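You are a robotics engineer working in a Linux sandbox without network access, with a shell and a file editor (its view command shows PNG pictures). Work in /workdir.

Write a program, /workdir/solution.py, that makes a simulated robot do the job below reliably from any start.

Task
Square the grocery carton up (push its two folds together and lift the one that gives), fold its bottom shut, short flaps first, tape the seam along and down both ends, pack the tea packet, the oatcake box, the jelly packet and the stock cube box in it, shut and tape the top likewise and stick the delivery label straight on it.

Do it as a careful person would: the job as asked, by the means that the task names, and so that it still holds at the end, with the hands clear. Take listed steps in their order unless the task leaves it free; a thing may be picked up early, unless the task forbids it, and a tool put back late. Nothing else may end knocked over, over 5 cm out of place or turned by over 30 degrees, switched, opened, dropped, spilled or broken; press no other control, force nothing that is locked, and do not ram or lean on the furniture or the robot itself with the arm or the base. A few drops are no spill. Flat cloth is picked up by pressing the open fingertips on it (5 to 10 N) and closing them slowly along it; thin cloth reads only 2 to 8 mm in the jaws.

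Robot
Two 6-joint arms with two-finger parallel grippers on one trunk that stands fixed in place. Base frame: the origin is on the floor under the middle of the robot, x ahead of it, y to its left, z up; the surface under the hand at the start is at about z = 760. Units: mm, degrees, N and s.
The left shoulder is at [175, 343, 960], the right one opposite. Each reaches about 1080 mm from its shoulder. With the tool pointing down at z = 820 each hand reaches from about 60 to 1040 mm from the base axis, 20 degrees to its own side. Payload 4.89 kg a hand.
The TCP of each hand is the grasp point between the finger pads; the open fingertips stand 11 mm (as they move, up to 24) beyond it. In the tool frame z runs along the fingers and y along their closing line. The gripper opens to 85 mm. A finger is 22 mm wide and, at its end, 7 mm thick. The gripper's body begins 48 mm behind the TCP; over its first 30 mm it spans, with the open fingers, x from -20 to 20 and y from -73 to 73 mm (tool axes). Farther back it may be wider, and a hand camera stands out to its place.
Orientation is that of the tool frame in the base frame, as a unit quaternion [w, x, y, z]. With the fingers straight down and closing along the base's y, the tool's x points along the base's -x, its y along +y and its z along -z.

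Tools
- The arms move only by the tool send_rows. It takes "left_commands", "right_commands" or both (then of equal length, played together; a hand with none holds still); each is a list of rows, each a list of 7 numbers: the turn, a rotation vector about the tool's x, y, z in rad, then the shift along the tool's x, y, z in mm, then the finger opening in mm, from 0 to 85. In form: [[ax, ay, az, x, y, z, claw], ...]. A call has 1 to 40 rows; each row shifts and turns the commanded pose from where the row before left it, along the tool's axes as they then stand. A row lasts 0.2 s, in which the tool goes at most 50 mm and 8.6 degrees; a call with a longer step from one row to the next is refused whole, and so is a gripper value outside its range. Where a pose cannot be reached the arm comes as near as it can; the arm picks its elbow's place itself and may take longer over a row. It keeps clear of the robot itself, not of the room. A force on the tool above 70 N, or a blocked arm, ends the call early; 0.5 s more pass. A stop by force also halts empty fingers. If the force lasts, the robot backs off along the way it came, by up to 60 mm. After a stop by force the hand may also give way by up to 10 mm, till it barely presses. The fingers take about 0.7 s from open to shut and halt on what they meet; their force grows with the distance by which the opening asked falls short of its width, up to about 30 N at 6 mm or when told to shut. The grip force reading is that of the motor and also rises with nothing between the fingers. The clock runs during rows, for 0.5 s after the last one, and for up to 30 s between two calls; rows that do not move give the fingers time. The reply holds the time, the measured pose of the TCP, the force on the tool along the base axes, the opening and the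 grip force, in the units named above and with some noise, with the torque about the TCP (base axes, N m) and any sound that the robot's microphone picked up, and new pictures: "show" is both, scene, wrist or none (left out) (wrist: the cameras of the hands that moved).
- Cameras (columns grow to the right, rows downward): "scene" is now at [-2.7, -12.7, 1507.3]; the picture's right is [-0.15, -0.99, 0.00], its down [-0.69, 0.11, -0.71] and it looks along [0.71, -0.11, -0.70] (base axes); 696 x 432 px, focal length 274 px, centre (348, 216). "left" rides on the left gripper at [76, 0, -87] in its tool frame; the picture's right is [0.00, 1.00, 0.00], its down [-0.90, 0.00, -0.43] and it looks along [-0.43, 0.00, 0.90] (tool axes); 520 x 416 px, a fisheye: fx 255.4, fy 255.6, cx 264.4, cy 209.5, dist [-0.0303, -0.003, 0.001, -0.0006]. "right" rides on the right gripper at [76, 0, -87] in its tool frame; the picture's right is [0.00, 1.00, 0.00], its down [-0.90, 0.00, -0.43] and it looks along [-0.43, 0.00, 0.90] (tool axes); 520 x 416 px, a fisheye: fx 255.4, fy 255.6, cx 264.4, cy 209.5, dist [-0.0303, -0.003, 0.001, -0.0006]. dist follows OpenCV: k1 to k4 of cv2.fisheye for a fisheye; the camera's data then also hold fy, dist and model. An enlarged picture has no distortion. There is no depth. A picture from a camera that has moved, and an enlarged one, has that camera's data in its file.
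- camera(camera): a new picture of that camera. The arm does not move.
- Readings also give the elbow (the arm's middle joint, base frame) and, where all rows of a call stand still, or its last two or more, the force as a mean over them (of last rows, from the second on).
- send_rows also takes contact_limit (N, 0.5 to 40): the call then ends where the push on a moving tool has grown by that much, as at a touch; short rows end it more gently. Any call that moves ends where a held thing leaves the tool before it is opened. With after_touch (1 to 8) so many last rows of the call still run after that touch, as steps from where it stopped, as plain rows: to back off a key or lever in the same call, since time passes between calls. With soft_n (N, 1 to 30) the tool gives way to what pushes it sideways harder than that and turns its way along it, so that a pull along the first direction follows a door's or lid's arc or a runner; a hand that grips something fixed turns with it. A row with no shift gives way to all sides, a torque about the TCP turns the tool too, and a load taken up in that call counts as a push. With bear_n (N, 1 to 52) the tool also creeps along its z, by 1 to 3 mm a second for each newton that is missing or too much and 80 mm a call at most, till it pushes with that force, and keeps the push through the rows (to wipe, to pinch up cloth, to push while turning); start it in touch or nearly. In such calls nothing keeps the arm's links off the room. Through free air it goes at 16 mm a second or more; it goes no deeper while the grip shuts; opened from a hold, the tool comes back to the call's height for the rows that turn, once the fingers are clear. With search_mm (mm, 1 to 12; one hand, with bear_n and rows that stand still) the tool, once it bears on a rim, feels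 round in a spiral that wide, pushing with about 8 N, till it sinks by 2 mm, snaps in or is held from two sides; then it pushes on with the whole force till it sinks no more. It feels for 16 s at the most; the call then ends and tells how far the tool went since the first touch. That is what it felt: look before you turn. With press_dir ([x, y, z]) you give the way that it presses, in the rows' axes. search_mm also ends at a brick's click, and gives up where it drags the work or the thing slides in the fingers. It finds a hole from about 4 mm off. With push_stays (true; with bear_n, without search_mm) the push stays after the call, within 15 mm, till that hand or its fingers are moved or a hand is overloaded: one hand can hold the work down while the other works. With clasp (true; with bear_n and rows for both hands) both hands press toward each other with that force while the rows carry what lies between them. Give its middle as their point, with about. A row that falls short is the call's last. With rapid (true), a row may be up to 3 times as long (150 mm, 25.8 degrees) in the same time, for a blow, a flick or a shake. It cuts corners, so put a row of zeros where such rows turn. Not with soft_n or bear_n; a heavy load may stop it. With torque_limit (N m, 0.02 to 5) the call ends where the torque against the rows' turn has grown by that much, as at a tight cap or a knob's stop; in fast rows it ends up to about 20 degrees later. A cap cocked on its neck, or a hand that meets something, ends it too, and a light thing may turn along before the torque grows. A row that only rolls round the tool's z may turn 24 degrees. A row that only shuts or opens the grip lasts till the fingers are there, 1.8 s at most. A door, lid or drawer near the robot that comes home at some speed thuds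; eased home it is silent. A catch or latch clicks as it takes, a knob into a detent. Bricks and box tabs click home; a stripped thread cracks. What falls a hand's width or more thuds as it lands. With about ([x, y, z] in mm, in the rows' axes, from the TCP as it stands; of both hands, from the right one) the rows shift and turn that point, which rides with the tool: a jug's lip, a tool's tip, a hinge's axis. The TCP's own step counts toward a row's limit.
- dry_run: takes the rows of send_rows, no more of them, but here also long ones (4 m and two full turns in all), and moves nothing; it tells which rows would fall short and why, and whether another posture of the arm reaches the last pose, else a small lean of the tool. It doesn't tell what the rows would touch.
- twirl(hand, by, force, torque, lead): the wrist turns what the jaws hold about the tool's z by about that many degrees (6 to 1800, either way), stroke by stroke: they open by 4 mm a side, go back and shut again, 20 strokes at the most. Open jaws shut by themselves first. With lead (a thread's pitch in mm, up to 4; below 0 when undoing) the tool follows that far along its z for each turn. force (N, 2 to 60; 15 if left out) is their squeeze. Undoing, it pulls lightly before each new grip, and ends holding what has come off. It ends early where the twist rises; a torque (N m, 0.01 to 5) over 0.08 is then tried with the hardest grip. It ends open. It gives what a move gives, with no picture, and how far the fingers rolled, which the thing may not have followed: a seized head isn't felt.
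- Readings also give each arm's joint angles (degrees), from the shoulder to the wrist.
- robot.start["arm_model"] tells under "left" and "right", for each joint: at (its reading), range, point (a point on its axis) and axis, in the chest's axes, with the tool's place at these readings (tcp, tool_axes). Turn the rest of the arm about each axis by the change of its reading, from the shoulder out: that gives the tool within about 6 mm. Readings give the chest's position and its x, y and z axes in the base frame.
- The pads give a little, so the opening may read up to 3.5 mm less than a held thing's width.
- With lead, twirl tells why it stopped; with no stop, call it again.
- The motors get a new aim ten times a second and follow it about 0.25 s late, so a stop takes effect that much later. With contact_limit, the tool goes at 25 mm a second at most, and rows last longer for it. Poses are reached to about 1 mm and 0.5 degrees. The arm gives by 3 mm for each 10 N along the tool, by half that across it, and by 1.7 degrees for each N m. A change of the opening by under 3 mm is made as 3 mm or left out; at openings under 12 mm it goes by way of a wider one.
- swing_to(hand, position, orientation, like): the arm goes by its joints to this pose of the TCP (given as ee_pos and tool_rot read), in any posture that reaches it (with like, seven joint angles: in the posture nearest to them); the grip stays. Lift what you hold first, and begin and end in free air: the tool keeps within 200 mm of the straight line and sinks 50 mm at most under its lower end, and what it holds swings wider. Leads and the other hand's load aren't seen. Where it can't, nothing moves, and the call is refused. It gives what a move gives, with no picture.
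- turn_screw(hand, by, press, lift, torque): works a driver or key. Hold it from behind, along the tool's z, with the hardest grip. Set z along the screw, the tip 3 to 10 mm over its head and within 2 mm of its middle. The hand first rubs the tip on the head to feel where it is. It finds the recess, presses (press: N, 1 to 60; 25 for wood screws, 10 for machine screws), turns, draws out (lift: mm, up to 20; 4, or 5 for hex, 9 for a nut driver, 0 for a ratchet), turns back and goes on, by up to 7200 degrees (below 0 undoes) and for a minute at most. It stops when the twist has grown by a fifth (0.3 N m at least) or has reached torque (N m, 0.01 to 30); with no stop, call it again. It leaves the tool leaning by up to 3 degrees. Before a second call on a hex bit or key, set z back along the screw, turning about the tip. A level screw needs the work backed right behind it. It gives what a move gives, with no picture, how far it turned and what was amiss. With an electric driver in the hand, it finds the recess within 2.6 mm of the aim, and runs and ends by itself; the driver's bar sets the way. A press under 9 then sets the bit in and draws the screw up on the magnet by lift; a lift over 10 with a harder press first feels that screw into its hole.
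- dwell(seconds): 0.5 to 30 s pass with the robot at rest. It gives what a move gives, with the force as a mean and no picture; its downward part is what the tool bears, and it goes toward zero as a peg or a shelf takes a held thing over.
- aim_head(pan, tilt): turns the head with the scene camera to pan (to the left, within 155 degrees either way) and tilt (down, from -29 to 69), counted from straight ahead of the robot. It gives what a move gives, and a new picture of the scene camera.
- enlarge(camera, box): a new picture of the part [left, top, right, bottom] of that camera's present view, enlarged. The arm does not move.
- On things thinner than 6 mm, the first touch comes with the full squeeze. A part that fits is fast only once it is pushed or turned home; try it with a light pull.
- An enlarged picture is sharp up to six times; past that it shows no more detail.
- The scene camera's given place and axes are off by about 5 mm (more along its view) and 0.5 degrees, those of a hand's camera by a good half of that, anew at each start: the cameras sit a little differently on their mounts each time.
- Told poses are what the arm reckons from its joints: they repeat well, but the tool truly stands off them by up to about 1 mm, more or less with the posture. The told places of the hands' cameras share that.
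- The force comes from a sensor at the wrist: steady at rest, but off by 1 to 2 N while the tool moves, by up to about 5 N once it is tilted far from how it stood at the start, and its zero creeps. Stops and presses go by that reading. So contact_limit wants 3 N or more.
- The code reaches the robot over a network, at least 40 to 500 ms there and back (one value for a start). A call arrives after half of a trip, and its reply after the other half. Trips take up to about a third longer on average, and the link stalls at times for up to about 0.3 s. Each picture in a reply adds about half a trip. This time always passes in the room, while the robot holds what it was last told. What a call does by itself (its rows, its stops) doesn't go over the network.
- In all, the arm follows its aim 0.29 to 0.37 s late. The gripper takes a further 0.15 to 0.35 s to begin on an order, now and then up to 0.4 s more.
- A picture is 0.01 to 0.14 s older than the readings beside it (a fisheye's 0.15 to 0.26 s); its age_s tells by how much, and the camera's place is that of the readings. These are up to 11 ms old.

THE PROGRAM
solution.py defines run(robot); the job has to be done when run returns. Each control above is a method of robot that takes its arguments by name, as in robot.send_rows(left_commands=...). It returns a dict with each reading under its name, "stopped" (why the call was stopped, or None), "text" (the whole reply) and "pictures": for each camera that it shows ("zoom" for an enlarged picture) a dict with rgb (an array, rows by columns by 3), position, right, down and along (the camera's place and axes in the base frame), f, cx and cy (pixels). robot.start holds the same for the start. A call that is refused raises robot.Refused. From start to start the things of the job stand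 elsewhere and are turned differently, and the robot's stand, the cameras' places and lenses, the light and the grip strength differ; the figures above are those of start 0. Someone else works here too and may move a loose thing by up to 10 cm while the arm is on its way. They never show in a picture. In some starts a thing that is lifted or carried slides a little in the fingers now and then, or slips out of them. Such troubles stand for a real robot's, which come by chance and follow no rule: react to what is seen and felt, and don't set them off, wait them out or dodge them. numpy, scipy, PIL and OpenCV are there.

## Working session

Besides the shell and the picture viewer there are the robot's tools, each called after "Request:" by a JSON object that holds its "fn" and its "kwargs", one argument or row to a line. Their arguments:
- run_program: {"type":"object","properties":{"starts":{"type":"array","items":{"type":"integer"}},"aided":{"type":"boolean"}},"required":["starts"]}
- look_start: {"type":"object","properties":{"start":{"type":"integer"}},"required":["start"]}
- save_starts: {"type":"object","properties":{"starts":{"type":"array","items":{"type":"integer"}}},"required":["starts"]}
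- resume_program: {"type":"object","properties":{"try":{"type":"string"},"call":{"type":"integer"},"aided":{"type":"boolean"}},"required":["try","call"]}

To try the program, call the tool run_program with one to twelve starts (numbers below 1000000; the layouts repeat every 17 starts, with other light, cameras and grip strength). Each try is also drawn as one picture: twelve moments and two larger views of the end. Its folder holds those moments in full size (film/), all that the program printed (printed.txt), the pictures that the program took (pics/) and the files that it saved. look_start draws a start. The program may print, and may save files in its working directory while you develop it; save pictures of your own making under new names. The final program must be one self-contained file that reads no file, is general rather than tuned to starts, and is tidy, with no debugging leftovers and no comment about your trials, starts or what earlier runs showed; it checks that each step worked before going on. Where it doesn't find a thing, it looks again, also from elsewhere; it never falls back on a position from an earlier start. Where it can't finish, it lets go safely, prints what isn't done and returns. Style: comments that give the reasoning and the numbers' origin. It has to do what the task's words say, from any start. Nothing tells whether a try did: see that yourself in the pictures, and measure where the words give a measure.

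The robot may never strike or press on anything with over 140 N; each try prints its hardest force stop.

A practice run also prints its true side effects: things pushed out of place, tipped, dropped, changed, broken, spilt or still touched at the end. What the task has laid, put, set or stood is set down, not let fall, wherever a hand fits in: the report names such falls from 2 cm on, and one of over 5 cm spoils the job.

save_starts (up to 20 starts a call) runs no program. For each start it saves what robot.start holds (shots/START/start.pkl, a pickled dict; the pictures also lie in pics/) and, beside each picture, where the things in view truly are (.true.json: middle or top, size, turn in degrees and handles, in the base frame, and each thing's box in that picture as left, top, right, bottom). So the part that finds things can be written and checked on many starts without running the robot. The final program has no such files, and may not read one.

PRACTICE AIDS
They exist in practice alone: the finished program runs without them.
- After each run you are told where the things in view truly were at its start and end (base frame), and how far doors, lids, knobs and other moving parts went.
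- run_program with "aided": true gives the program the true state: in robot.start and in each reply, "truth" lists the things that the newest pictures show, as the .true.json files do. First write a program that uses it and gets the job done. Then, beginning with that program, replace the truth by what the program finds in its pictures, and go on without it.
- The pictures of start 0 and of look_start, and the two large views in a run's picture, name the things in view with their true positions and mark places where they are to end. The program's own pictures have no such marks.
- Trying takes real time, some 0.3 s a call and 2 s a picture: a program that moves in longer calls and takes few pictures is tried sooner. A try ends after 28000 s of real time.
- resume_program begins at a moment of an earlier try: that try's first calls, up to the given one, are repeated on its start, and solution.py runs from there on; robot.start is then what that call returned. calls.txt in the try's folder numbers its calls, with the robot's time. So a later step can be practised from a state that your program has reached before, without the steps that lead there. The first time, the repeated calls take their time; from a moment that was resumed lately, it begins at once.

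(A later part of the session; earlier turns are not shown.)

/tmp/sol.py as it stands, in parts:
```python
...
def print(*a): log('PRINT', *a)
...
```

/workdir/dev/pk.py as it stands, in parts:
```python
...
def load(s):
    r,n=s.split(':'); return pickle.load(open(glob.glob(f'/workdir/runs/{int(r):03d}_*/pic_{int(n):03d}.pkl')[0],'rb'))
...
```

```bash
cd /workdir; cat dev/core.py dev/sizes.py
```

```text
"""Make up a flat grocery carton, pack it, tape it and label it.

The carton is opened and squared where it lies, then turned over by three quarter turns: bottom up, on its side,
upright. Things are found with the hands' cameras, by fitting their edges and colours; what a picture can't tell to
a millimetre is felt. Each step is checked by a look, and tried again from that look if it didn't work.
Units are mm, degrees and N.
"""
import math
import re
from collections import namedtuple
from contextlib import suppress

import cv2
import numpy as np
from scipy.optimize import least_squares
from scipy.spatial.transform import Rotation

HANDS = ("left", "right")
SIDE = {"left": -1.0, "right": 1.0}
UP = np.array([0.0, 0.0, 1.0])
TABLE = 760.0  # the height of the work surface, as the task gives it
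FINGER = 11.0  # half the width of a finger


class Trouble(Exception):
    """A step did not go as it should."""


# ---------------------------------------------------------------- geometry

def sin(degrees):
    return math.sin(math.radians(degrees))


def cos(degrees):
    return math.cos(math.radians(degrees))


def vec(*a):
    return np.array(a, float)


def unit(v):
    v = np.asarray(v, float)
    return v / np.linalg.norm(v)


def turn(axis, degrees):
    """The matrix of a turn about an axis."""
    return Rotation.from_rotvec(unit(axis) * math.radians(degrees)).as_matrix()


def turn_between(Ra, Rb):
    """The rotation vector, in Ra's axes, that takes Ra to Rb."""
    return Rotation.from_matrix(Ra.T @ Rb).as_rotvec()


def blend(a, b, t):
    """The pose that lies the fraction t of the way from pose a to pose b."""
    return a[0] + (b[0] - a[0]) * t, a[1] @ Rotation.from_rotvec(turn_between(a[1], b[1]) * t).as_matrix()


def shifted(pose, by):
    return (pose[0] + by, *pose[1:])


def frame(along, camera):
    """The tool orientation with the fingers along one direction and the camera as near to another side as can be."""
    z = unit(along)
    y = unit(np.cross(z, camera))
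    return np.column_stack([np.cross(y, z), y, z])


def tip_reach(opening):
    """How far the fingertips stand beyond the TCP: 11 mm open, 24 mm shut, on the arc of the 57 mm finger links."""
    return 24.0 - 56.9 + math.sqrt(57.15 ** 2 - (opening / 2 - 5.2) ** 2)


class Spot:
    """A level frame on the table: u to the right, v away from the robot (at the heading), h up."""

    def __init__(self, x, y, heading):
        self.x, self.y, self.heading = float(x), float(y), float(heading)
        self.V = vec(cos(heading), sin(heading), 0)
        self.U = np.cross(self.V, UP)
        self.axes = np.column_stack([self.U, self.V, UP])

    def at(self, u, v, h):
        return vec(self.x, self.y, TABLE) + self.axes @ vec(u, v, h)

    def local(self, point):
        return self.axes.T @ (point - self.at(0, 0, 0))

    def moved(self, u=0.0, v=0.0, by=0.0):
        """The frame shifted along its own axes, then turned to the left."""
        return Spot(*self.at(u, v, 0)[:2], self.heading + by)

    def towards(self, other, t):
        return Spot(self.x + (other.x - self.x) * t, self.y + (other.y - self.y) * t, self.heading + (other.heading - self.heading) * t)

    def apart(self, other):
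        return math.hypot(other.x - self.x, other.y - self.y)

    def tip(self, point, along, camera, opening, corner=(0.0, 0.0)):
        """The pose that puts a point of the fingertips' end face (corner, in tool x and y) at a place of this frame."""
        R = self.axes @ frame(along, camera)
        return self.at(*point) - R @ vec(*corner, tip_reach(opening)), R, opening


# ---------------------------------------------------------------- arms

class Arm:
    """Forward and inverse kinematics from the model that the robot gives at the start."""

    def __init__(self, start, hand):
        model = start["arm_model"][hand]
        chest = np.array(start["chest position"], float)
        # The readings list seven joints; the one without an axis doesn't exist on these arms.
        self.live = [i for i, a in enumerate(model["axis"]) if np.linalg.norm(a) > 0.5]
        self.at = np.array(model["at"], float)[self.live]
        self.range = np.array(model["range"], float)[self.live]
        self.point = np.array(model["point"], float)[self.live] + chest
        self.axis = np.array([unit(model["axis"][i]) for i in self.live])
        self.tcp = np.array(model["tcp"], float) + chest
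        self.tool = Rotation.from_matrix(np.array(model["tool_axes"], float).T).as_matrix()

    def forward(self, q):
        """The tool's place and orientation, and each joint's point and axis."""
        turns = Rotation.from_rotvec(self.axis * np.radians(q - self.at)[:, None]).as_matrix()
        R, t = np.eye(3), np.zeros(3)
        points, axes = [], []
        for p, a, Ri in zip(self.point, self.axis, turns):
            points.append(R @ p + t)
            axes.append(R @ a)
            t = t + R @ (p - Ri @ p)
            R = R @ Ri
        return R @ self.tcp + t, R @ self.tool, np.array(points), np.array(axes)

    def follow(self, pose, q):
        """The joint angles for a pose near to the posture q, or None; 300 mm weigh as much as one radian."""
        q = np.array(q, float)
        for _ in range(60):
            p, R, points, axes = self.forward(q)
            error = np.r_[(pose[0] - p) / 300, R @ turn_between(R, pose[1])]
            if np.linalg.norm(error) < 1e-3:
                return q
            J = np.vstack([np.cross(axes, p - points).T / 300, axes.T])
            # Damped least squares, in steps of at most 0.3 rad, so that the arm stays in its posture.
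            step = np.linalg.solve(J.T @ J + 1e-4 * np.eye(6), J.T @ error)
            q += np.degrees(step * min(1.0, 0.3 / np.abs(step).max()))
        return None

    def posture(self, pose):
        """The elbow-up joint angles for a pose, or None. The roll is left to the end, since only the last joint makes it."""
        q = vec(0, 30, 90, 120, 90, 0)  # elbow up and bent square, fingers down
        p, R = self.forward(q)[:2]
        swung = Rotation.align_vectors([pose[1][:, 2]], [R[:, 2]])[0].as_matrix() @ R
        for t in np.linspace(0.2, 1, 5):
            q = self.follow(blend((p, R), (pose[0], swung), t), q)
            if q is None:
                return None
        q[5] += math.degrees(turn_between(swung, pose[1]) @ swung.T @ self.forward(q)[3][5])
        q[5] = (q[5] + 180) % 360 - 180
        return q

    def reaches(self, pose):
        """Whether the arm gets there with some room at each joint's end and without its elbow stretched."""
        q = self.posture(pose)
        return q is not None and q[2] > 25 and bool(np.all((q > self.range[:, 0] + 4) & (q < self.range[:, 1] - 4)))


class Rig:
    """Moves the hands through poses (position, orientation[, opening]) given in the base frame."""

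    def __init__(self, robot):
        self.robot = robot
        self.now = robot.start
        self.arm = {h: Arm(robot.start, h) for h in HANDS}
        # Rows are steps from the commanded pose, which lies beyond the measured one while a hand presses.
        self.aim = {h: self.pose(h) for h in HANDS}
        self.opening = {h: min(85.0, self.width(h)) for h in HANDS}
        self.carries = {}  # the name of what each hand holds
        self.zero = {h: np.zeros(3) for h in HANDS}  # the force reading without a touch

    def pose(self, hand):
        w, x, y, z = self.now[hand + "_tool_rot"]
        return np.array(self.now[hand + "_ee_pos"], float), Rotation.from_quat([x, y, z, w]).as_matrix()

    def force(self, hand):
        return np.array(self.now[hand + "_ft_force"], float)

    def width(self, hand):
        return float(self.now[hand + "_width"])

    def settle(self, hands=HANDS):
        """Take the measured poses as the commanded ones: right in free air and after a stop."""
        for hand in hands:
            self.aim[hand] = self.pose(hand)

    def subdivide(self, paths, step, spin):
        """Each hand's poses row by row; the hands reach their n-th waypoints together."""
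        last = {h: (*self.aim[h], self.opening[h]) for h in paths}
        rows = {h: [] for h in paths}
        for k in range(max(map(len, paths.values()))):
            goals = {h: (*path[min(k, len(path) - 1)], last[h][2])[:3] for h, path in paths.items()}
            count = max(max(np.linalg.norm(goals[h][0] - last[h][0]) / step,
                            math.degrees(np.linalg.norm(turn_between(last[h][1], goals[h][1]))) / spin) for h in paths)
            count = max(1, math.ceil(count - 1e-6))
            for h in paths:
                rows[h] += [(*blend(last[h], goals[h], i / count), goals[h][2]) for i in range(1, count + 1)]
            last = goals
        return rows

    def send(self, poses, **options):
        """One call of send_rows, with each pose given as a step from the one before."""
        commands = {}
        for hand, path in poses.items():
            commands[hand + "_commands"] = rows = []
            for p, R, opening in path:
                p0, R0 = self.aim[hand]
                rows.append([*turn_between(R0, R).tolist(), *(R0.T @ (p - p0)).tolist(), float(opening)])
                self.aim[hand], self.opening[hand] = (p, R), opening
        self.now = self.robot.send_rows(**commands, **options)

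    def move(self, left=(), right=(), step=45.0, spin=8.0, **options):
        """Play the hands' waypoints together. True if a touch ended the move (only with contact_limit).

        A row goes at most `step` mm and `spin` degrees (the robot allows 50 and 8.6), and a call takes 40 rows.
        A waypoint given several times is a pause of 0.2 s for each repeat, in which the lagging arm catches up.
        """
        paths = {h: list(path) for h, path in zip(HANDS, (left, right)) if len(path)}
        while all(paths.values()):
            poses = self.subdivide(paths, step, spin)
            self.send({h: rows[:40] for h, rows in poses.items()}, **options)
            stop, done = self.now["stopped"], 40
            if stop or "out of reach" in self.now["text"]:
                # A stop makes the robot forget what both hands were told, so a resting hand's push has to be given anew.
                resting = {h: [self.aim[h]] * len(poses[next(iter(poses))]) for h in HANDS}
                poses = {**resting, **poses}
                self.settle()
                if not stop:
                    raise Trouble("an arm could not reach where it had to go")
                let_go = re.search(r"row (\d+) \((left|right) hand\): the held thing left", stop)
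                if not let_go:
                    if "contact_limit" in options:
                        return True
                    raise Trouble("an arm met something on its way")
                # The robot also reports this when two open fingers just lift off a surface.
                if let_go[2] in self.carries:
                    raise Trouble("the %s slipped out of the fingers" % self.carries.pop(let_go[2]))
                done = int(let_go[1]) - 1
            paths = {h: rows[done:] for h, rows in poses.items()}
        return False

    def joints(self, hand, pose):
        q = self.arm[hand].posture(pose)
        if q is None:
            raise Trouble("a place is out of the %s arm's reach" % hand)
        return q

    def route(self, hand, waypoints):
        """Straight lines through the waypoints, with the turns that the joints would make, so that none runs out."""
        arm, path = self.arm[hand], []
        last, q0 = self.aim[hand], np.array(self.now[hand + "_joint angles"], float)[arm.live]
        for goal in waypoints:
            q1 = self.joints(hand, goal)
            for t in (0.25, 0.5, 0.75):
                path.append((last[0] + (goal[0] - last[0]) * t, arm.forward(q0 + (q1 - q0) * t)[1], *goal[2:]))
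            path.append(goal)
            last, q0 = goal, q1
        return path

    def travel(self, left=(), right=(), **options):
        """A move through free air, which ends at rest."""
        ways = {h: way for h, way in zip(HANDS, (left, right)) if len(way)}
        self.settle(ways)
        return self.move(**{h: self.route(h, way) + [way[-1]] for h, way in ways.items()}, **options)

    def together(self, pairs, **options):
        """Move through a list of (left, right) waypoints."""
        left, right = zip(*pairs)
        return self.move(left=left, right=right, **options)

    def here(self, hand, by=(0, 0, 0), opening=None):
        """The hand's commanded pose, shifted."""
        return self.aim[hand][0] + by, self.aim[hand][1], self.opening[hand] if opening is None else opening

    def grip(self, **openings):
        """Set the fingers and wait for them: they start up to 0.75 s late."""
        self.move(**{h: [self.here(h, opening=o)] * 4 for h, o in openings.items()})

    def touch(self, hand, by, limit=4.0, step=2.0):
        """Feel along a line. How far the hand went until it touched, or None. The force sensor needs a limit of 3 N or more."""
        start = self.pose(hand)[0]
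        if self.move(**{hand: [self.here(hand, by)]}, step=step, contact_limit=limit):
            return float((self.pose(hand)[0] - start) @ unit(by))
        return None

    def tare(self, hand):
        """Note what the force sensor reads in free air: its zero shifts as the tool tilts."""
        self.move(**{hand: [self.here(hand)] * 3})
        self.zero[hand] = self.force(hand)

    def push(self, hand, direction):
        return float((self.zero[hand] - self.force(hand)) @ direction)

    def bear(self, hand, direction, newtons, most=12.0):
        """Creep along a direction until the hand pushes with that force; how far it went.

        Unlike a touch this stops nothing, so the other hand keeps its own push. Arm and fingers give by about 0.5 mm a newton.
        """
        went, nearly = 0.0, 0
        for _ in range(14):
            lack = newtons - self.push(hand, direction)
            # Two steps close most of any gap. If a third is needed, the grip itself gives, and two thirds of the force must do.
            nearly += abs(lack) < newtons / 3
            if -newtons / 3 < lack < (newtons / 8 if nearly < 3 else newtons / 3):
                return went
            step = float(np.clip(lack * 0.5, -3, max(3, 0.3 * newtons)))
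            went += step
            if went > most:
                break
            self.move(**{hand: [self.here(hand, direction * step)] * 4})
        raise Trouble("the %s hand found nothing to press on" % hand)

    def stroke(self, hand, by, direction, newtons, stage):
        """Slide or roll along a surface, and mend the push after every stage; how far it crept."""
        count, crept = math.ceil(np.linalg.norm(by) / stage), self.bear(hand, direction, newtons, 8)
        for _ in range(count):
            self.move(**{hand: [self.here(hand, by / count)] * 3}, step=4)
            crept += self.bear(hand, direction, newtons, 8)
        return crept


# ---------------------------------------------------------------- the things' measured sizes

# The carton: inside length and width, height of a wall, depth of a flap, thickness of the board.
# Its frame has u along its length and its origin in the middle of the side that lies on the table.
LENGTH, WIDTH, WALL, FLAP, BOARD = 240.0, 170.0, 101.0, 86.0, 3.5
END, FLANK = LENGTH / 2 + BOARD, WIDTH / 2 + BOARD  # the outer faces of the short and the long walls
# The heights of the walls' middle and upper rim while the bottom (it stands on its open top flaps) or the top faces up.
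MIDDLE = {"bottom": WALL / 2 + FLAP - 0.5, "top": WALL / 2 + BOARD / 2}
RIM = {end: middle + WALL / 2 for end, middle in MIDDLE.items()}
# The goods, in the order of the task: length, width, height. They lie in a row along the middle of a tray.
GOODS = {"tea packet": (110, 52, 40), "oatcake box": (115, 50, 40), "jelly packet": (85, 54, 28), "stock cube box": (75, 48, 26)}
TRAY_FLOOR, TRAY_WIDTH = 4.0, 170.0
# The label's width and length, and the height at which its feeder offers it.
LABEL, FEEDER = (76.0, 114.0), 75.0
# The tape's width, the radius of the gun's roller, and the height of the roller's middle while the gun lies on its side.
TAPE, ROLLER, GUN_HEIGHT = 48.0, 12.5, 29.0
# Places on the gun, from the middle of its roller: towards the nose, towards the roll, and up as it lies on its side.
HUB, HUB_RADIUS, ROLL_RADIUS = vec(-106, 61, 26), 37.0, 54.0
HANDLE, HANDLE_WIDTH, HANDLE_END = vec(-230, 34, 16), 21.0, -294.0
# The slope of the gun while it stands on its roller and its roll: that of the line that touches both.
STANDING = 49.0
```

```bash
cd /workdir; sed -n 255,400p dev/job.py
```

```text
        self.rest(*HANDS)

        def pinch(middle, axes, skew=90.0, back=0.0, opening=0.0):
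            # The TCP is 15 mm in from the flap's edge. 22 mm above its middle and tilted by 11 degrees, the wrists clear the table.
            along, out = vec(cos(skew), 0, sin(skew)), vec(sin(skew), 0, -cos(skew))
            R = axes @ frame(vec(0, cos(11), 0) - along * sin(11), -along)
            grip = along * 22 - vec(0, WALL / 2 + FLAP - 14.5 + back, 0)
            return [(middle + axes @ (SIDE[h] * (vec(LENGTH / 2, 0, 0) + out * BOARD / 2) + grip), R, opening) for h in HANDS]

        middle = c.at(WIDTH / 2 * cos(skew), 0, BOARD + WIDTH / 2 * sin(skew))
        before = pinch(middle, c.axes, skew, 50, 44)
        above = [(p + UP * 150, turn(c.U, -35) @ R, o) for p, R, o in before]
        self.travel(left=[above[0], before[0]], right=[above[1], before[1]])
        self.settle()
        if self.together([pinch(middle, c.axes, skew, 0, 44)], step=5, contact_limit=8):
            raise Trouble("a finger met the edge of a flap")
        self.grip(left=0, right=0)
        if not all(map(self.pinches_board, HANDS)):
            raise Trouble("a short flap is not between the fingers")
        # Off the table, the hands take out what is left of the skew.
        self.carries = dict.fromkeys(HANDS, "carton")
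        self.together([pinch(middle + UP * 12, c.axes, skew), pinch(middle + UP * 22, c.axes)], step=5)
        self.roll(pinch, Spot(*middle[:2], c.heading), FLANK, MIDDLE["bottom"])
        self.state = "bottom open"
        self.grip(left=40, right=40)
        self.together([[self.here(h, UP * 55) for h in HANDS]])

    def pinches_board(self, hand):
        return BOARD - 2 < self.width(hand) < BOARD + 2.5

    def over_ends(self):
        """The hands' poses above the carton's ends, on the way to and from a clasp."""
        c = self.carton
        return [(c.at(SIDE[h] * (END + 70), -50, 290), c.axes @ frame((-SIDE[h] * 0.4, 0.4, -1), (SIDE[h], 0, 0)), 70) for h in HANDS]

    def clasp(self, height, slant):
        """Take the carton between both hands by its end walls. Gives the function from a pose of it to the hands' poses.

        The fingers point `slant` degrees from straight down towards the far side. They lean in by 30 degrees, so that
        only their tips touch, and are 70 mm open, so that the carton can't swing between them.
        """
        c = self.carton
        self.rest(*HANDS)

        def hold(middle, axes, reach):
            poses = []
            for hand in HANDS:
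                out = vec(SIDE[hand], 0, 0)
                R = axes @ frame(vec(0, sin(slant), -cos(slant)) * cos(30) - out * sin(30), out)
                poses.append((middle + axes @ out * reach - R @ vec(-FINGER, 0, tip_reach(70)), R, 70))
            return poses

        middle = c.at(0, 0, height)
        beside = hold(middle, c.axes, END + 15)
        self.travel(**{h: [above, shifted(pose, SIDE[h] * c.U * 30 + UP * 70), pose]
                       for h, above, pose in zip(HANDS, self.over_ends(), beside)})
        self.settle()
        if not self.together([hold(middle, c.axes, END - 8)], step=2, contact_limit=4):
            raise Trouble("the carton is not between the hands")
        closed = (self.aim["right"][0] - beside[1][0] - self.aim["left"][0] + beside[0][0]) @ c.U
        # Each hand had 15 mm to go; a look errs by less than 6.
        if closed / 2 > -9:
            raise Trouble("a hand met the carton too early")
        # 3.5 mm past the touch is about 10 N a side: several times the carton's weight, and far from crushing it.
        reach = END + 15 + closed / 2 - 3.5
        self.together([hold(middle, c.axes, reach)] * 3, step=2)
        return lambda at, axes: hold(at, axes, reach)

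    def unclasp(self):
        out = self.carton.U
        self.together([[self.here(h, SIDE[h] * out * 15) for h in HANDS]] * 2, step=5)
        self.together([[self.here(h, SIDE[h] * out * 25 + UP * 60) for h in HANDS], self.over_ends()])

    def slide_to(self, goal, height):
        """Slide the standing carton to a place, unless it is as near to it as the arms' reach has room for."""
        start = self.carton
        if start.apart(goal) > 12 or abs(start.heading - goal.heading) > 4:
            hold = self.clasp(height, 15)
            way = [start.towards(goal, t) for t in (*np.linspace(0, 1, 9)[1:], 1)]
            self.together([hold(spot.at(0, 0, height), spot.axes) for spot in way], step=12)
            self.carton = goal
            self.unclasp()
            self.see_carton(self.state)

    def tip_over(self, before, after, state):
        """A quarter turn. The hands begin 12 degrees short of level, so that they end about straight down."""
        self.slide_to(self.near, before)
        self.roll(self.clasp(before, 78), self.carton, before, after)
        self.state = state
        self.unclasp()

    # ------------------------------------------------------------ folding

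    def fold_flaps(self, end):
        """Fold the short flaps in and the long ones over them. Angles count from upright; 90 is shut.

        A crease springs back by about half its bend. A short flap that stands up again would jam a long one, so the
        short ones are held down until a long one lies over them.
        """
        self.slide_to(self.work, MIDDLE[end])
        c, rim = self.carton, RIM[end]

        def against(out, aside, angle, far, along, camera, opening=0.0, gap=0.0):
            """A fingertip on the outer face of the flap on the side `out`, `aside` from its middle and `far` from its crease."""
            out, R = vec(*out, 0), frame(along, camera)
            # The short flaps are creased a board's thickness lower, to lie under the long ones.
            crease = out * (vec(END, FLANK, 0) - BOARD / 2) + np.abs(np.cross(out, UP)) * aside + UP * (rim - BOARD * abs(out[0]))
            up, normal = UP * cos(angle) - out * sin(angle), out * cos(angle) + UP * sin(angle)
            # A fingertip is 7 mm thick: half of that if one finger pushes, all of it for two shut ones.
            half = 3.5 if opening else 7.0
            clear = BOARD / 2 + gap + FINGER * abs(normal @ R[:, 0]) + half * abs(normal @ R[:, 1])
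            finger = (opening / 2 + 3.5) * np.sign(out @ R[:, 1]) if opening else 0.0
            return c.tip(crease + up * far + normal * clear, along, camera, opening, (0, finger))

        def crease(angle, gap=0.0):
            """Both short flaps at once and at their middles: the pushes cancel, so the carton neither slides nor shears."""
            return [against((s, 0), 0, angle, 66, (-s * sin(20), 0, -cos(20)), (s, 0, 0), 60, gap) for s in (-1, 1)]

        def shorts(angle):
            """The left hand takes its flap down first. The right one follows, wide open, so that it ends with one finger
            on each flap's tip (they are 68 mm apart), on the near side, where the far long flap won't meet it."""
            lead, far = np.interp(angle, [35, 65], [35, 95]), np.interp(angle, [60, 90], [68, END - BOARD / 2 - (85 + 7) / 2])
            return (against((-1, 0), 40, lead, 58, (sin(30), 0, -cos(30)), (0, 1, 0)),
                    against((1, 0), -48, angle, far, (0, -sin(10), -cos(10)), (0, -1, 0), 85))

        def pinch(angle, back=0.0, opening=0.0):
            """The far long flap, pinched at its left end: a push from one side alone would slide the carton."""
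            up = vec(0, -sin(angle), cos(angle))
            R = c.axes @ frame(vec(cos(25), 0, 0) - up * sin(25), -up)
            return c.at(*(vec(14 - LENGTH / 2 - back, FLANK - BOARD / 2, rim) + up * 62)), R, opening

        def long(hand, angle, gap=0.0):
            """The right hand on the near long flap, the left on the far one, each on its own half and leaning to its own side."""
            side = SIDE[hand]
            far = np.interp(angle, [0, 60], [74, 58])
            return against((0, -side), side * 55, angle, far, (-side * sin(30), 0, -cos(30)), (0, -1, 0), gap=gap)

        def press_down(hand, since):
            """To 7 degrees past shut, which is the arm's give at the 10 N or so that close the flap."""
            outside = long(hand, since, 15)
            self.travel(**{hand: [shifted(outside, UP * 50), outside]})
            if self.move(**{hand: [long(hand, a) for a in np.linspace(since, 97, 17)]}, step=5, contact_limit=18):
                raise Trouble("a long flap jammed")

        # A flap folds at about 5 N; three times that means that something is in its way.
        left, right = crease(0, 15)
```

```bash
cd /workdir; cat dev/eyes.py dev/main.py; cat dev/sum.sh dev/res.sh dev/all.sh dev/mk.sh
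```

```text
# ---------------------------------------------------------------- looking

BASE = Spot(0, 0, 0)
CAMERA_AT = vec(76, 0, -87)  # in the tool frame, as the task gives it
# At this height of the TCP the hands pass over the carton however it stands (272 mm with all flaps out).
CRUISE = 320.0

# Each state of the carton: what it looks like, and from where (u, v, h) it just fills the camera's view.
# The squared tube is seen from its left, since from above its skew hardly shows.
CARTON = {"flat": (lying_carton([2]), (85, 0, 440)),
          "skewed": (lying_carton(range(14, 67)), (40, 0, 490)),
          "square": (lying_carton(range(68, 93)), (-180, 0, 500)),
          "on its side": (carton_on_side(), (0, -42, 500)),
          **{end + " " + state: (model(end), (0, 0, RIM[end] + 305))
             for end in RIM for state, model in (("open", open_carton), ("ajar", ajar_carton), ("shut", shut_carton))}}
# The other things: what each looks like, and the hand that works with it.
THINGS = {**{name: (packet(name, TRAY_FLOOR), "left") for name in GOODS},
          "tape gun": (tape_gun(), "right"), "fallen gun": (fallen_gun(), "right"), "label": (label(FEEDER, overhang=28), "right")}


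def home(hand):
    """Where a hand waits: outside its shoulder and out of the other camera's view of the carton."""
    return BASE.tip((SIDE[hand] * 400, 560, CRUISE + 10), -UP, (0, -1, 0), 85)


def aloft(pose):
    """A pose raised to the cruising height, where the arms reach only about 760 mm ahead."""
    x, y, z = pose[0]
    return (vec(min(x, 760), y, max(z, TABLE + CRUISE)), *pose[1:])


class Eyes(Rig):
    """Finds the things with the hands' cameras and keeps where each was last seen."""

    def __init__(self, robot):
        super().__init__(robot)
        self.offset = {h: np.zeros(3) for h in HANDS}  # how far each camera sits off its told place, in the tool frame
        self.spots = {}
        self.carton, self.state, self.skew = None, "flat", 2.0
        self.plan = None  # the newest look

    def fly(self, hand, pose):
        """Up, across and down to a pose."""
        ends, over = (self.pose(hand), pose), []
        if np.linalg.norm((ends[0][0] - ends[1][0])[:2]) > 40:
            over = [aloft(end) for end in ends if end[0][2] < TABLE + CRUISE - 15]
        self.travel(**{hand: over + [pose]})

    def rest(self, *hands):
        """Park the hands high and to their sides, out of each other's way."""
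        ways = {h: [aloft(self.pose(h)), home(h)] for h in hands if np.linalg.norm(self.pose(h)[0] - home(h)[0]) > 10}
        if ways:
            self.travel(**ways)

    def photo(self, hand):
        # A picture may be 0.26 s old and the arm 0.37 s late: let it stand first.
        self.move(**{hand: [self.here(hand)]})
        return Photo(self.robot.camera(camera=hand)["pictures"][hand], self.pose(hand)[1] @ self.offset[hand])

    def look(self, hand, eye, side):
        """Look down from `eye`, or from as near to it as the arm reaches, with the camera on the hand's side at that bearing."""
        self.rest(*[h for h in HANDS if h != hand and h not in self.carries])
        inward = unit(self.arm[hand].point[1] - eye)
        shortcuts = [(nearer, swing) for nearer in range(0, 300, 15) for swing in range(-60, 61, 15)]
        for nearer, swing in sorted(shortcuts, key=lambda s: s[0] + abs(s[1])):
            # The camera sees from 21 degrees outside the tool's axis to the fingertips, 32 inside: a lean of 6 evens that out.
            out = vec(cos(side + swing), sin(side + swing), 0)
            R = frame(out * sin(6) - UP * cos(6), out)
            pose = eye + inward * nearer - R @ CAMERA_AT, R, 85
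            if self.arm[hand].reaches(pose):
                self.fly(hand, pose)
                self.plan = Plan(self.photo(hand))
                return self.plan
        raise Trouble("the %s camera cannot get to where it has to look" % hand)

    def find(self, name, hand, looks, state, guess, side):
        """Look until a thing shows clearly, in one of its states, from right where that state is best seen.

        It may have been moved by 100 mm since the last look; if it doesn't show within that, look from all round, and
        allow any turn. Seen from within 30 mm of the right place, an error of 5 mm in height shifts it by half a millimetre.
        """
        for u, v in ((0, 0), (0, -120), (0, 120), (-160, 0), (160, 0)):
            spot = guess.moved(u, v)
            for _ in range(3):
                eye = spot.at(*looks[state][1])
                plan = self.look(hand, eye, side)
                fits = {key: plan.fit(parts, spot, 110, 90 if u or v else 24) for key, (parts, _) in looks.items()}
                best = max(fits, key=lambda key: fits[key].edges * fits[key].clear)
                if not fits[best].clear:
                    break
                state, spot = best, fits[best].spot
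                if np.linalg.norm(spot.at(*looks[state][1]) - eye) < 30:
                    return state, fits[best]
        raise Trouble("the %s is nowhere to be seen" % name)

    def see(self, name):
        """Find one of the other things anew, from 330 mm above the table, where a pixel is about a millimetre."""
        parts, hand = THINGS[name]
        self.spots[name] = self.find(name, hand, {name: (parts, (0, 0, 330))}, name, self.spots[name], 90)[1].spot
        return self.spots[name]

    def see_carton(self, *states):
        """Find the carton, and tell which of these states it is in."""
        expected = self.state if self.state in states else states[0]
        self.state, seen = self.find("carton", "left", {s: CARTON[s] for s in states}, expected, self.carton, self.carton.heading)
        self.carton, self.skew = seen.spot, seen.shapes[0]
        return self.state

    def scan(self, hand, names, swing=45):
        """Look over the part of the table that a hand reaches, 600 mm at a time, till all these things are found."""
        missing = set(names)
        for ahead, aside in ((780, 300), (780, 550), (780, 50), (650, 300), (900, 300)):
            middle = BASE.moved(SIDE[hand] * aside, ahead)
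            plan = self.look(hand, middle.at(0, 0, 520), -SIDE[hand] * 25)
            for name in sorted(missing):
                seen = plan.fit(THINGS[name][0], middle, 300, swing)
                if seen.clear:
                    self.spots[name] = seen.spot
                    missing.remove(name)
            if not missing:
                return
        raise Trouble("nowhere to be seen: " + ", ".join(missing))

    def calibrate(self, name):
        """Find the few millimetres by which a camera sits off its told place, from three looks at one thing.

        An error across the view changes sign when the hand is rolled by half a turn; one along it shows as parallax.
        """
        parts, hand = THINGS[name]
        height = TABLE + parts[0][0][:, 2].mean()
        for _ in range(3):
            spot, rows, places = self.see(name), [], []
            for v, side in ((120, 90), (-120, 90), (0, -90)):
                plan = self.look(hand, spot.at(0, v, 330), side)
                seen = plan.fit(parts, spot, 25, 6)
                places += [seen.spot.x, seen.spot.y]
                slant = (places[-2:] - plan.eye[:2]) / (plan.eye[2] - height)
                rows.append(np.hstack([np.eye(2), -np.column_stack([np.eye(2), slant]) @ self.pose(hand)[1]]))
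            (_, _, *offset), misfit, *_ = np.linalg.lstsq(np.vstack(rows), places, rcond=None)
            # The task says about 3 mm on each axis. At over 18 in all, or if the looks don't agree, the thing itself has moved.
            if seen.clear and misfit < 3 ** 2 and np.linalg.norm(offset) < 18:
                self.offset[hand] += offset
                return
        raise Trouble("the looks at the %s don't agree" % name)


def run(robot):
    job = Job(robot)
    steps = job.steps()
    while steps and job.achieve(*steps[0][1:]):
        steps.pop(0)
    job.withdraw()
    print("Not done: " + ", ".join(step[0] for step in steps) if steps else "The carton is packed, taped and labelled.")
#!/bin/bash
# usage: sum.sh RUN [from step] -> events of each start of a run, without fits
for d in /workdir/runs/$1*; do echo "#### $(basename $d)"; awk -v s="${2:-0}" '/==== STEP/{on=($3>=s)} on' $d/log.txt | grep -v "^[0-9]* t[0-9]* \|^    fit" | sed 's/==== STEP \([0-9]*\) .* from call \([0-9]*\).*/\n[\1 @\2]/; s/   SEEN \(carton \)\?//; s/tape gun tape gun/gun/; s/\([a-z]* \)\(packet\|box\) \1\2/\1/; s/ err//; s/  */ /g; s/array//g; s/GUN turn \([^ ]*\) grip \([^]]*\).*/G \1 \2]/; s/MOVED \([a-z]*\) [a-z ]*\(packet\|box\|label\|gun\) [^ ]* -> /\1>/; s/MOVED grocery carton [^ ]* -> /C>/; s/\.0\b//g' | tr '\n' ';' | sed 's/;;\[/\n[/g'; echo; done
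#!/bin/bash
# usage: res.sh RUN first [last] [peek regex] -> builds solution.py for resuming, prints the call number
cd /workdir/dev; src=$(basename $(ls -d ../runs/$1*)); printf "\n\ndef run(robot):\n    run_steps(robot, '%s', %s, %s, peek='%s')\n" $src $2 ${3:-99} "$4" > /tmp/r.py
./mk.sh core.py sizes.py sight.py eyes.py job.py dbg.py /tmp/r.py; echo $src; grep "STEP $2 " ../runs/$src/log.txt
#!/bin/bash
# usage: all.sh [last step]  -> dev build from the start
cd /workdir/dev; printf "\n\ndef run(robot):\n    run_steps(robot, last=%s)\n" ${1:-99} > /tmp/r.py
./mk.sh core.py sizes.py sight.py eyes.py job.py dbg.py /tmp/r.py
#!/bin/bash
# usage: mk.sh file...   -> solution.py
cd /workdir/dev; cat "$@" > ../solution.py; python3 -m py_compile ../solution.py
```

```bash
cd /workdir; sed -n 295,420p runs/075_start68000/calls.txt | cut -c1-220; ls runs/075_start68000/pics | grep png | tr '\n' ' '
```

```text
295 832.9 s send_rows
296 840.2 s send_rows
297 848.1 s send_rows
298 850.2 s send_rows
299 852.3 s send_rows
300 861.0 s send_rows
301 861.9 s send_rows
302 862.8 s send_rows
303 862.9 s camera
304 866.1 s send_rows
305 867.0 s send_rows
306 867.1 s camera
307 872.7 s send_rows
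308 873.6 s send_rows
309 873.7 s camera
310 877.4 s send_rows
311 879.9 s send_rows
312 881.8 s send_rows
313 883.7 s send_rows
314 888.6 s send_rows
315 897.3 s send_rows
316 898.8 s send_rows
317 900.7 s send_rows
318 903.2 s send_rows
319 907.4 s send_rows
320 908.2 s send_rows
321 908.4 s camera
322 911.5 s send_rows
323 912.4 s send_rows
324 912.5 s camera
325 918.1 s send_rows
326 919.0 s send_rows
327 919.1 s camera
328 922.8 s send_rows
329 925.1 s send_rows
330 927.0 s send_rows
331 928.9 s send_rows
332 933.8 s send_rows
333 936.7 s send_rows
334 938.2 s send_rows
335 940.1 s send_rows
336 944.3 s send_rows
337 946.8 s send_rows
338 949.0 s send_rows
339 951.0 s send_rows
340 952.2 s send_rows
341 957.2 s send_rows
342 962.9 s send_rows
343 963.8 s send_rows
344 963.9 s camera
345 967.0 s send_rows
346 967.9 s send_rows
347 968.0 s camera
348 972.7 s send_rows
349 973.6 s send_rows
350 973.7 s camera
351 978.5 s send_rows
352 979.4 s send_rows
353 979.5 s camera
354 984.7 s send_rows
355 985.6 s send_rows
356 985.7 s camera
357 989.6 s send_rows
358 990.5 s send_rows
359 990.6 s camera
360 996.9 s send_rows
361 997.8 s send_rows
362 997.9 s camera
363 1001.6 s send_rows
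364 1003.9 s send_rows
365 1006.4 s send_rows
366 1008.3 s send_rows
367 1009.8 s send_rows
368 1011.7 s send_rows
369 1013.4 s send_rows
370 1015.9 s send_rows
371 1019.5 s send_rows
372 1021.4 s send_rows
373 1022.7 s send_rows
374 1027.6 s send_rows
375 1034.1 s send_rows
376 1035.0 s send_rows
377 1035.1 s camera
378 1040.7 s send_rows
379 1041.6 s send_rows
380 1041.7 s camera
381 1045.6 s send_rows
382 1047.9 s send_rows
383 1050.0 s send_rows
384 1051.9 s send_rows
385 1053.4 s send_rows
386 1055.3 s send_rows
387 1057.0 s send_rows
388 1059.5 s send_rows
389 1063.0 s send_rows
390 1065.1 s send_rows
391 1066.4 s send_rows
392 1071.3 s send_rows
393 1077.8 s send_rows
394 1078.7 s send_rows
395 1078.8 s camera
396 1084.7 s send_rows
397 1085.5 s send_rows
398 1085.7 s camera
399 1089.4 s send_rows
400 1091.7 s send_rows
401 1093.6 s send_rows
402 1095.6 s send_rows
403 1097.1 s send_rows
404 1099.2 s send_rows
405 1100.9 s send_rows
406 1103.4 s send_rows
407 1107.0 s send_rows
408 1108.9 s send_rows
409 1110.2 s send_rows
410 1115.1 s send_rows
411 1121.8 s send_rows
412 1122.7 s send_rows
413 1122.8 s camera
414 1125.8 s send_rows
415 1127.7 s send_rows
416 1135.0 s send_rows
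000_left.png 000_right.png 000_scene.png 005_left.png 009_left.png 013_left.png 017_left.png 021_left.png 027_right.png 031_right.png 035_right.png 039_right.png 043_right.png 049_left.png 061_left.png 082_left.png 086_left.png 104_left.png 107_left.png 124_left.png 127_left.png 140_left.png 169_left.png 172_left.png 177_right.png 182_right.png 192_right.png 248_right.png 257_left.png 260_left.png 265_right.png 269_left.png 281_left.png 295_left.png 298_left.png 312_left.png 315_left.png 318_left.png 332_left.png 336_left.png 339_left.png 352_left.png 355_left.png 358_left.png 371_left.png 374_left.png 377_left.png 395_left.png 398_left.png 401_left.png 404_left.png 407_left.png 410_left.png 413_left.png 429_left.png 432_left.png 448_left.png 451_left.png 467_left.png 
```

```bash
cd /workdir; cat dev/mont.py; P=runs/075_start68000/pics; python3 dev/mont.py /tmp/m.png 4 $P/352_left.png $P/371_left.png $P/374_left.png $P/377_left.png $P/395_left.png $P/398_left.png $P/401_left.png $P/404_left.png $P/407_left.png $P/410_left.png $P/413_left.png $P/429_left.png; for n in 352 355 358 371 374 377 395 398 401 404 407 410 413 429 432; do python3 -c "
import json,sys
d=json.load(open('$P/${n}_left.json')); print($n, {k:d[k] for k in d if k in ('position',)})"; done
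```

```text
import sys
from PIL import Image, ImageDraw
out=sys.argv[1]; cols=int(sys.argv[2]); fs=sys.argv[3:]
ims=[Image.open(f).convert('RGB') for f in fs]
w=max(i.width for i in ims); h=max(i.height for i in ims)
rows=(len(ims)+cols-1)//cols
m=Image.new('RGB',(w*cols,h*rows))
for k,i in enumerate(ims):
    ImageDraw.Draw(i).text((3,3),fs[k].split('/')[-1],fill=(255,255,0))
    m.paste(i,((k%cols)*w,(k//cols)*h))
if m.width>1600: m=m.resize((1600,int(m.height*1600/m.width)),Image.LANCZOS)
m.save(out)
352 {'position': [680.5, -32.1, 1167.8]}
355 {'position': [678.8, -31.7, 1167.9]}
358 {'position': [802.0, 250.6, 1090.7]}
371 {'position': [679.0, -32.3, 1167.8]}
374 {'position': [679.0, -32.3, 1167.8]}
377 {'position': [880.5, 248.6, 1089.2]}
395 {'position': [677.3, -32.1, 1169.2]}
398 {'position': [558.7, -32.0, 1167.1]}
401 {'position': [798.9, -32.0, 1167.4]}
404 {'position': [680.3, 126.7, 1167.2]}
407 {'position': [677.1, -192.9, 1168.7]}
410 {'position': [666.1, -249.2, 1167.9]}
413 {'position': [880.5, 248.0, 1089.3]}
429 {'position': [667.1, -247.8, 1169.7]}
432 {'position': [880.2, 243.5, 1090.9]}
```

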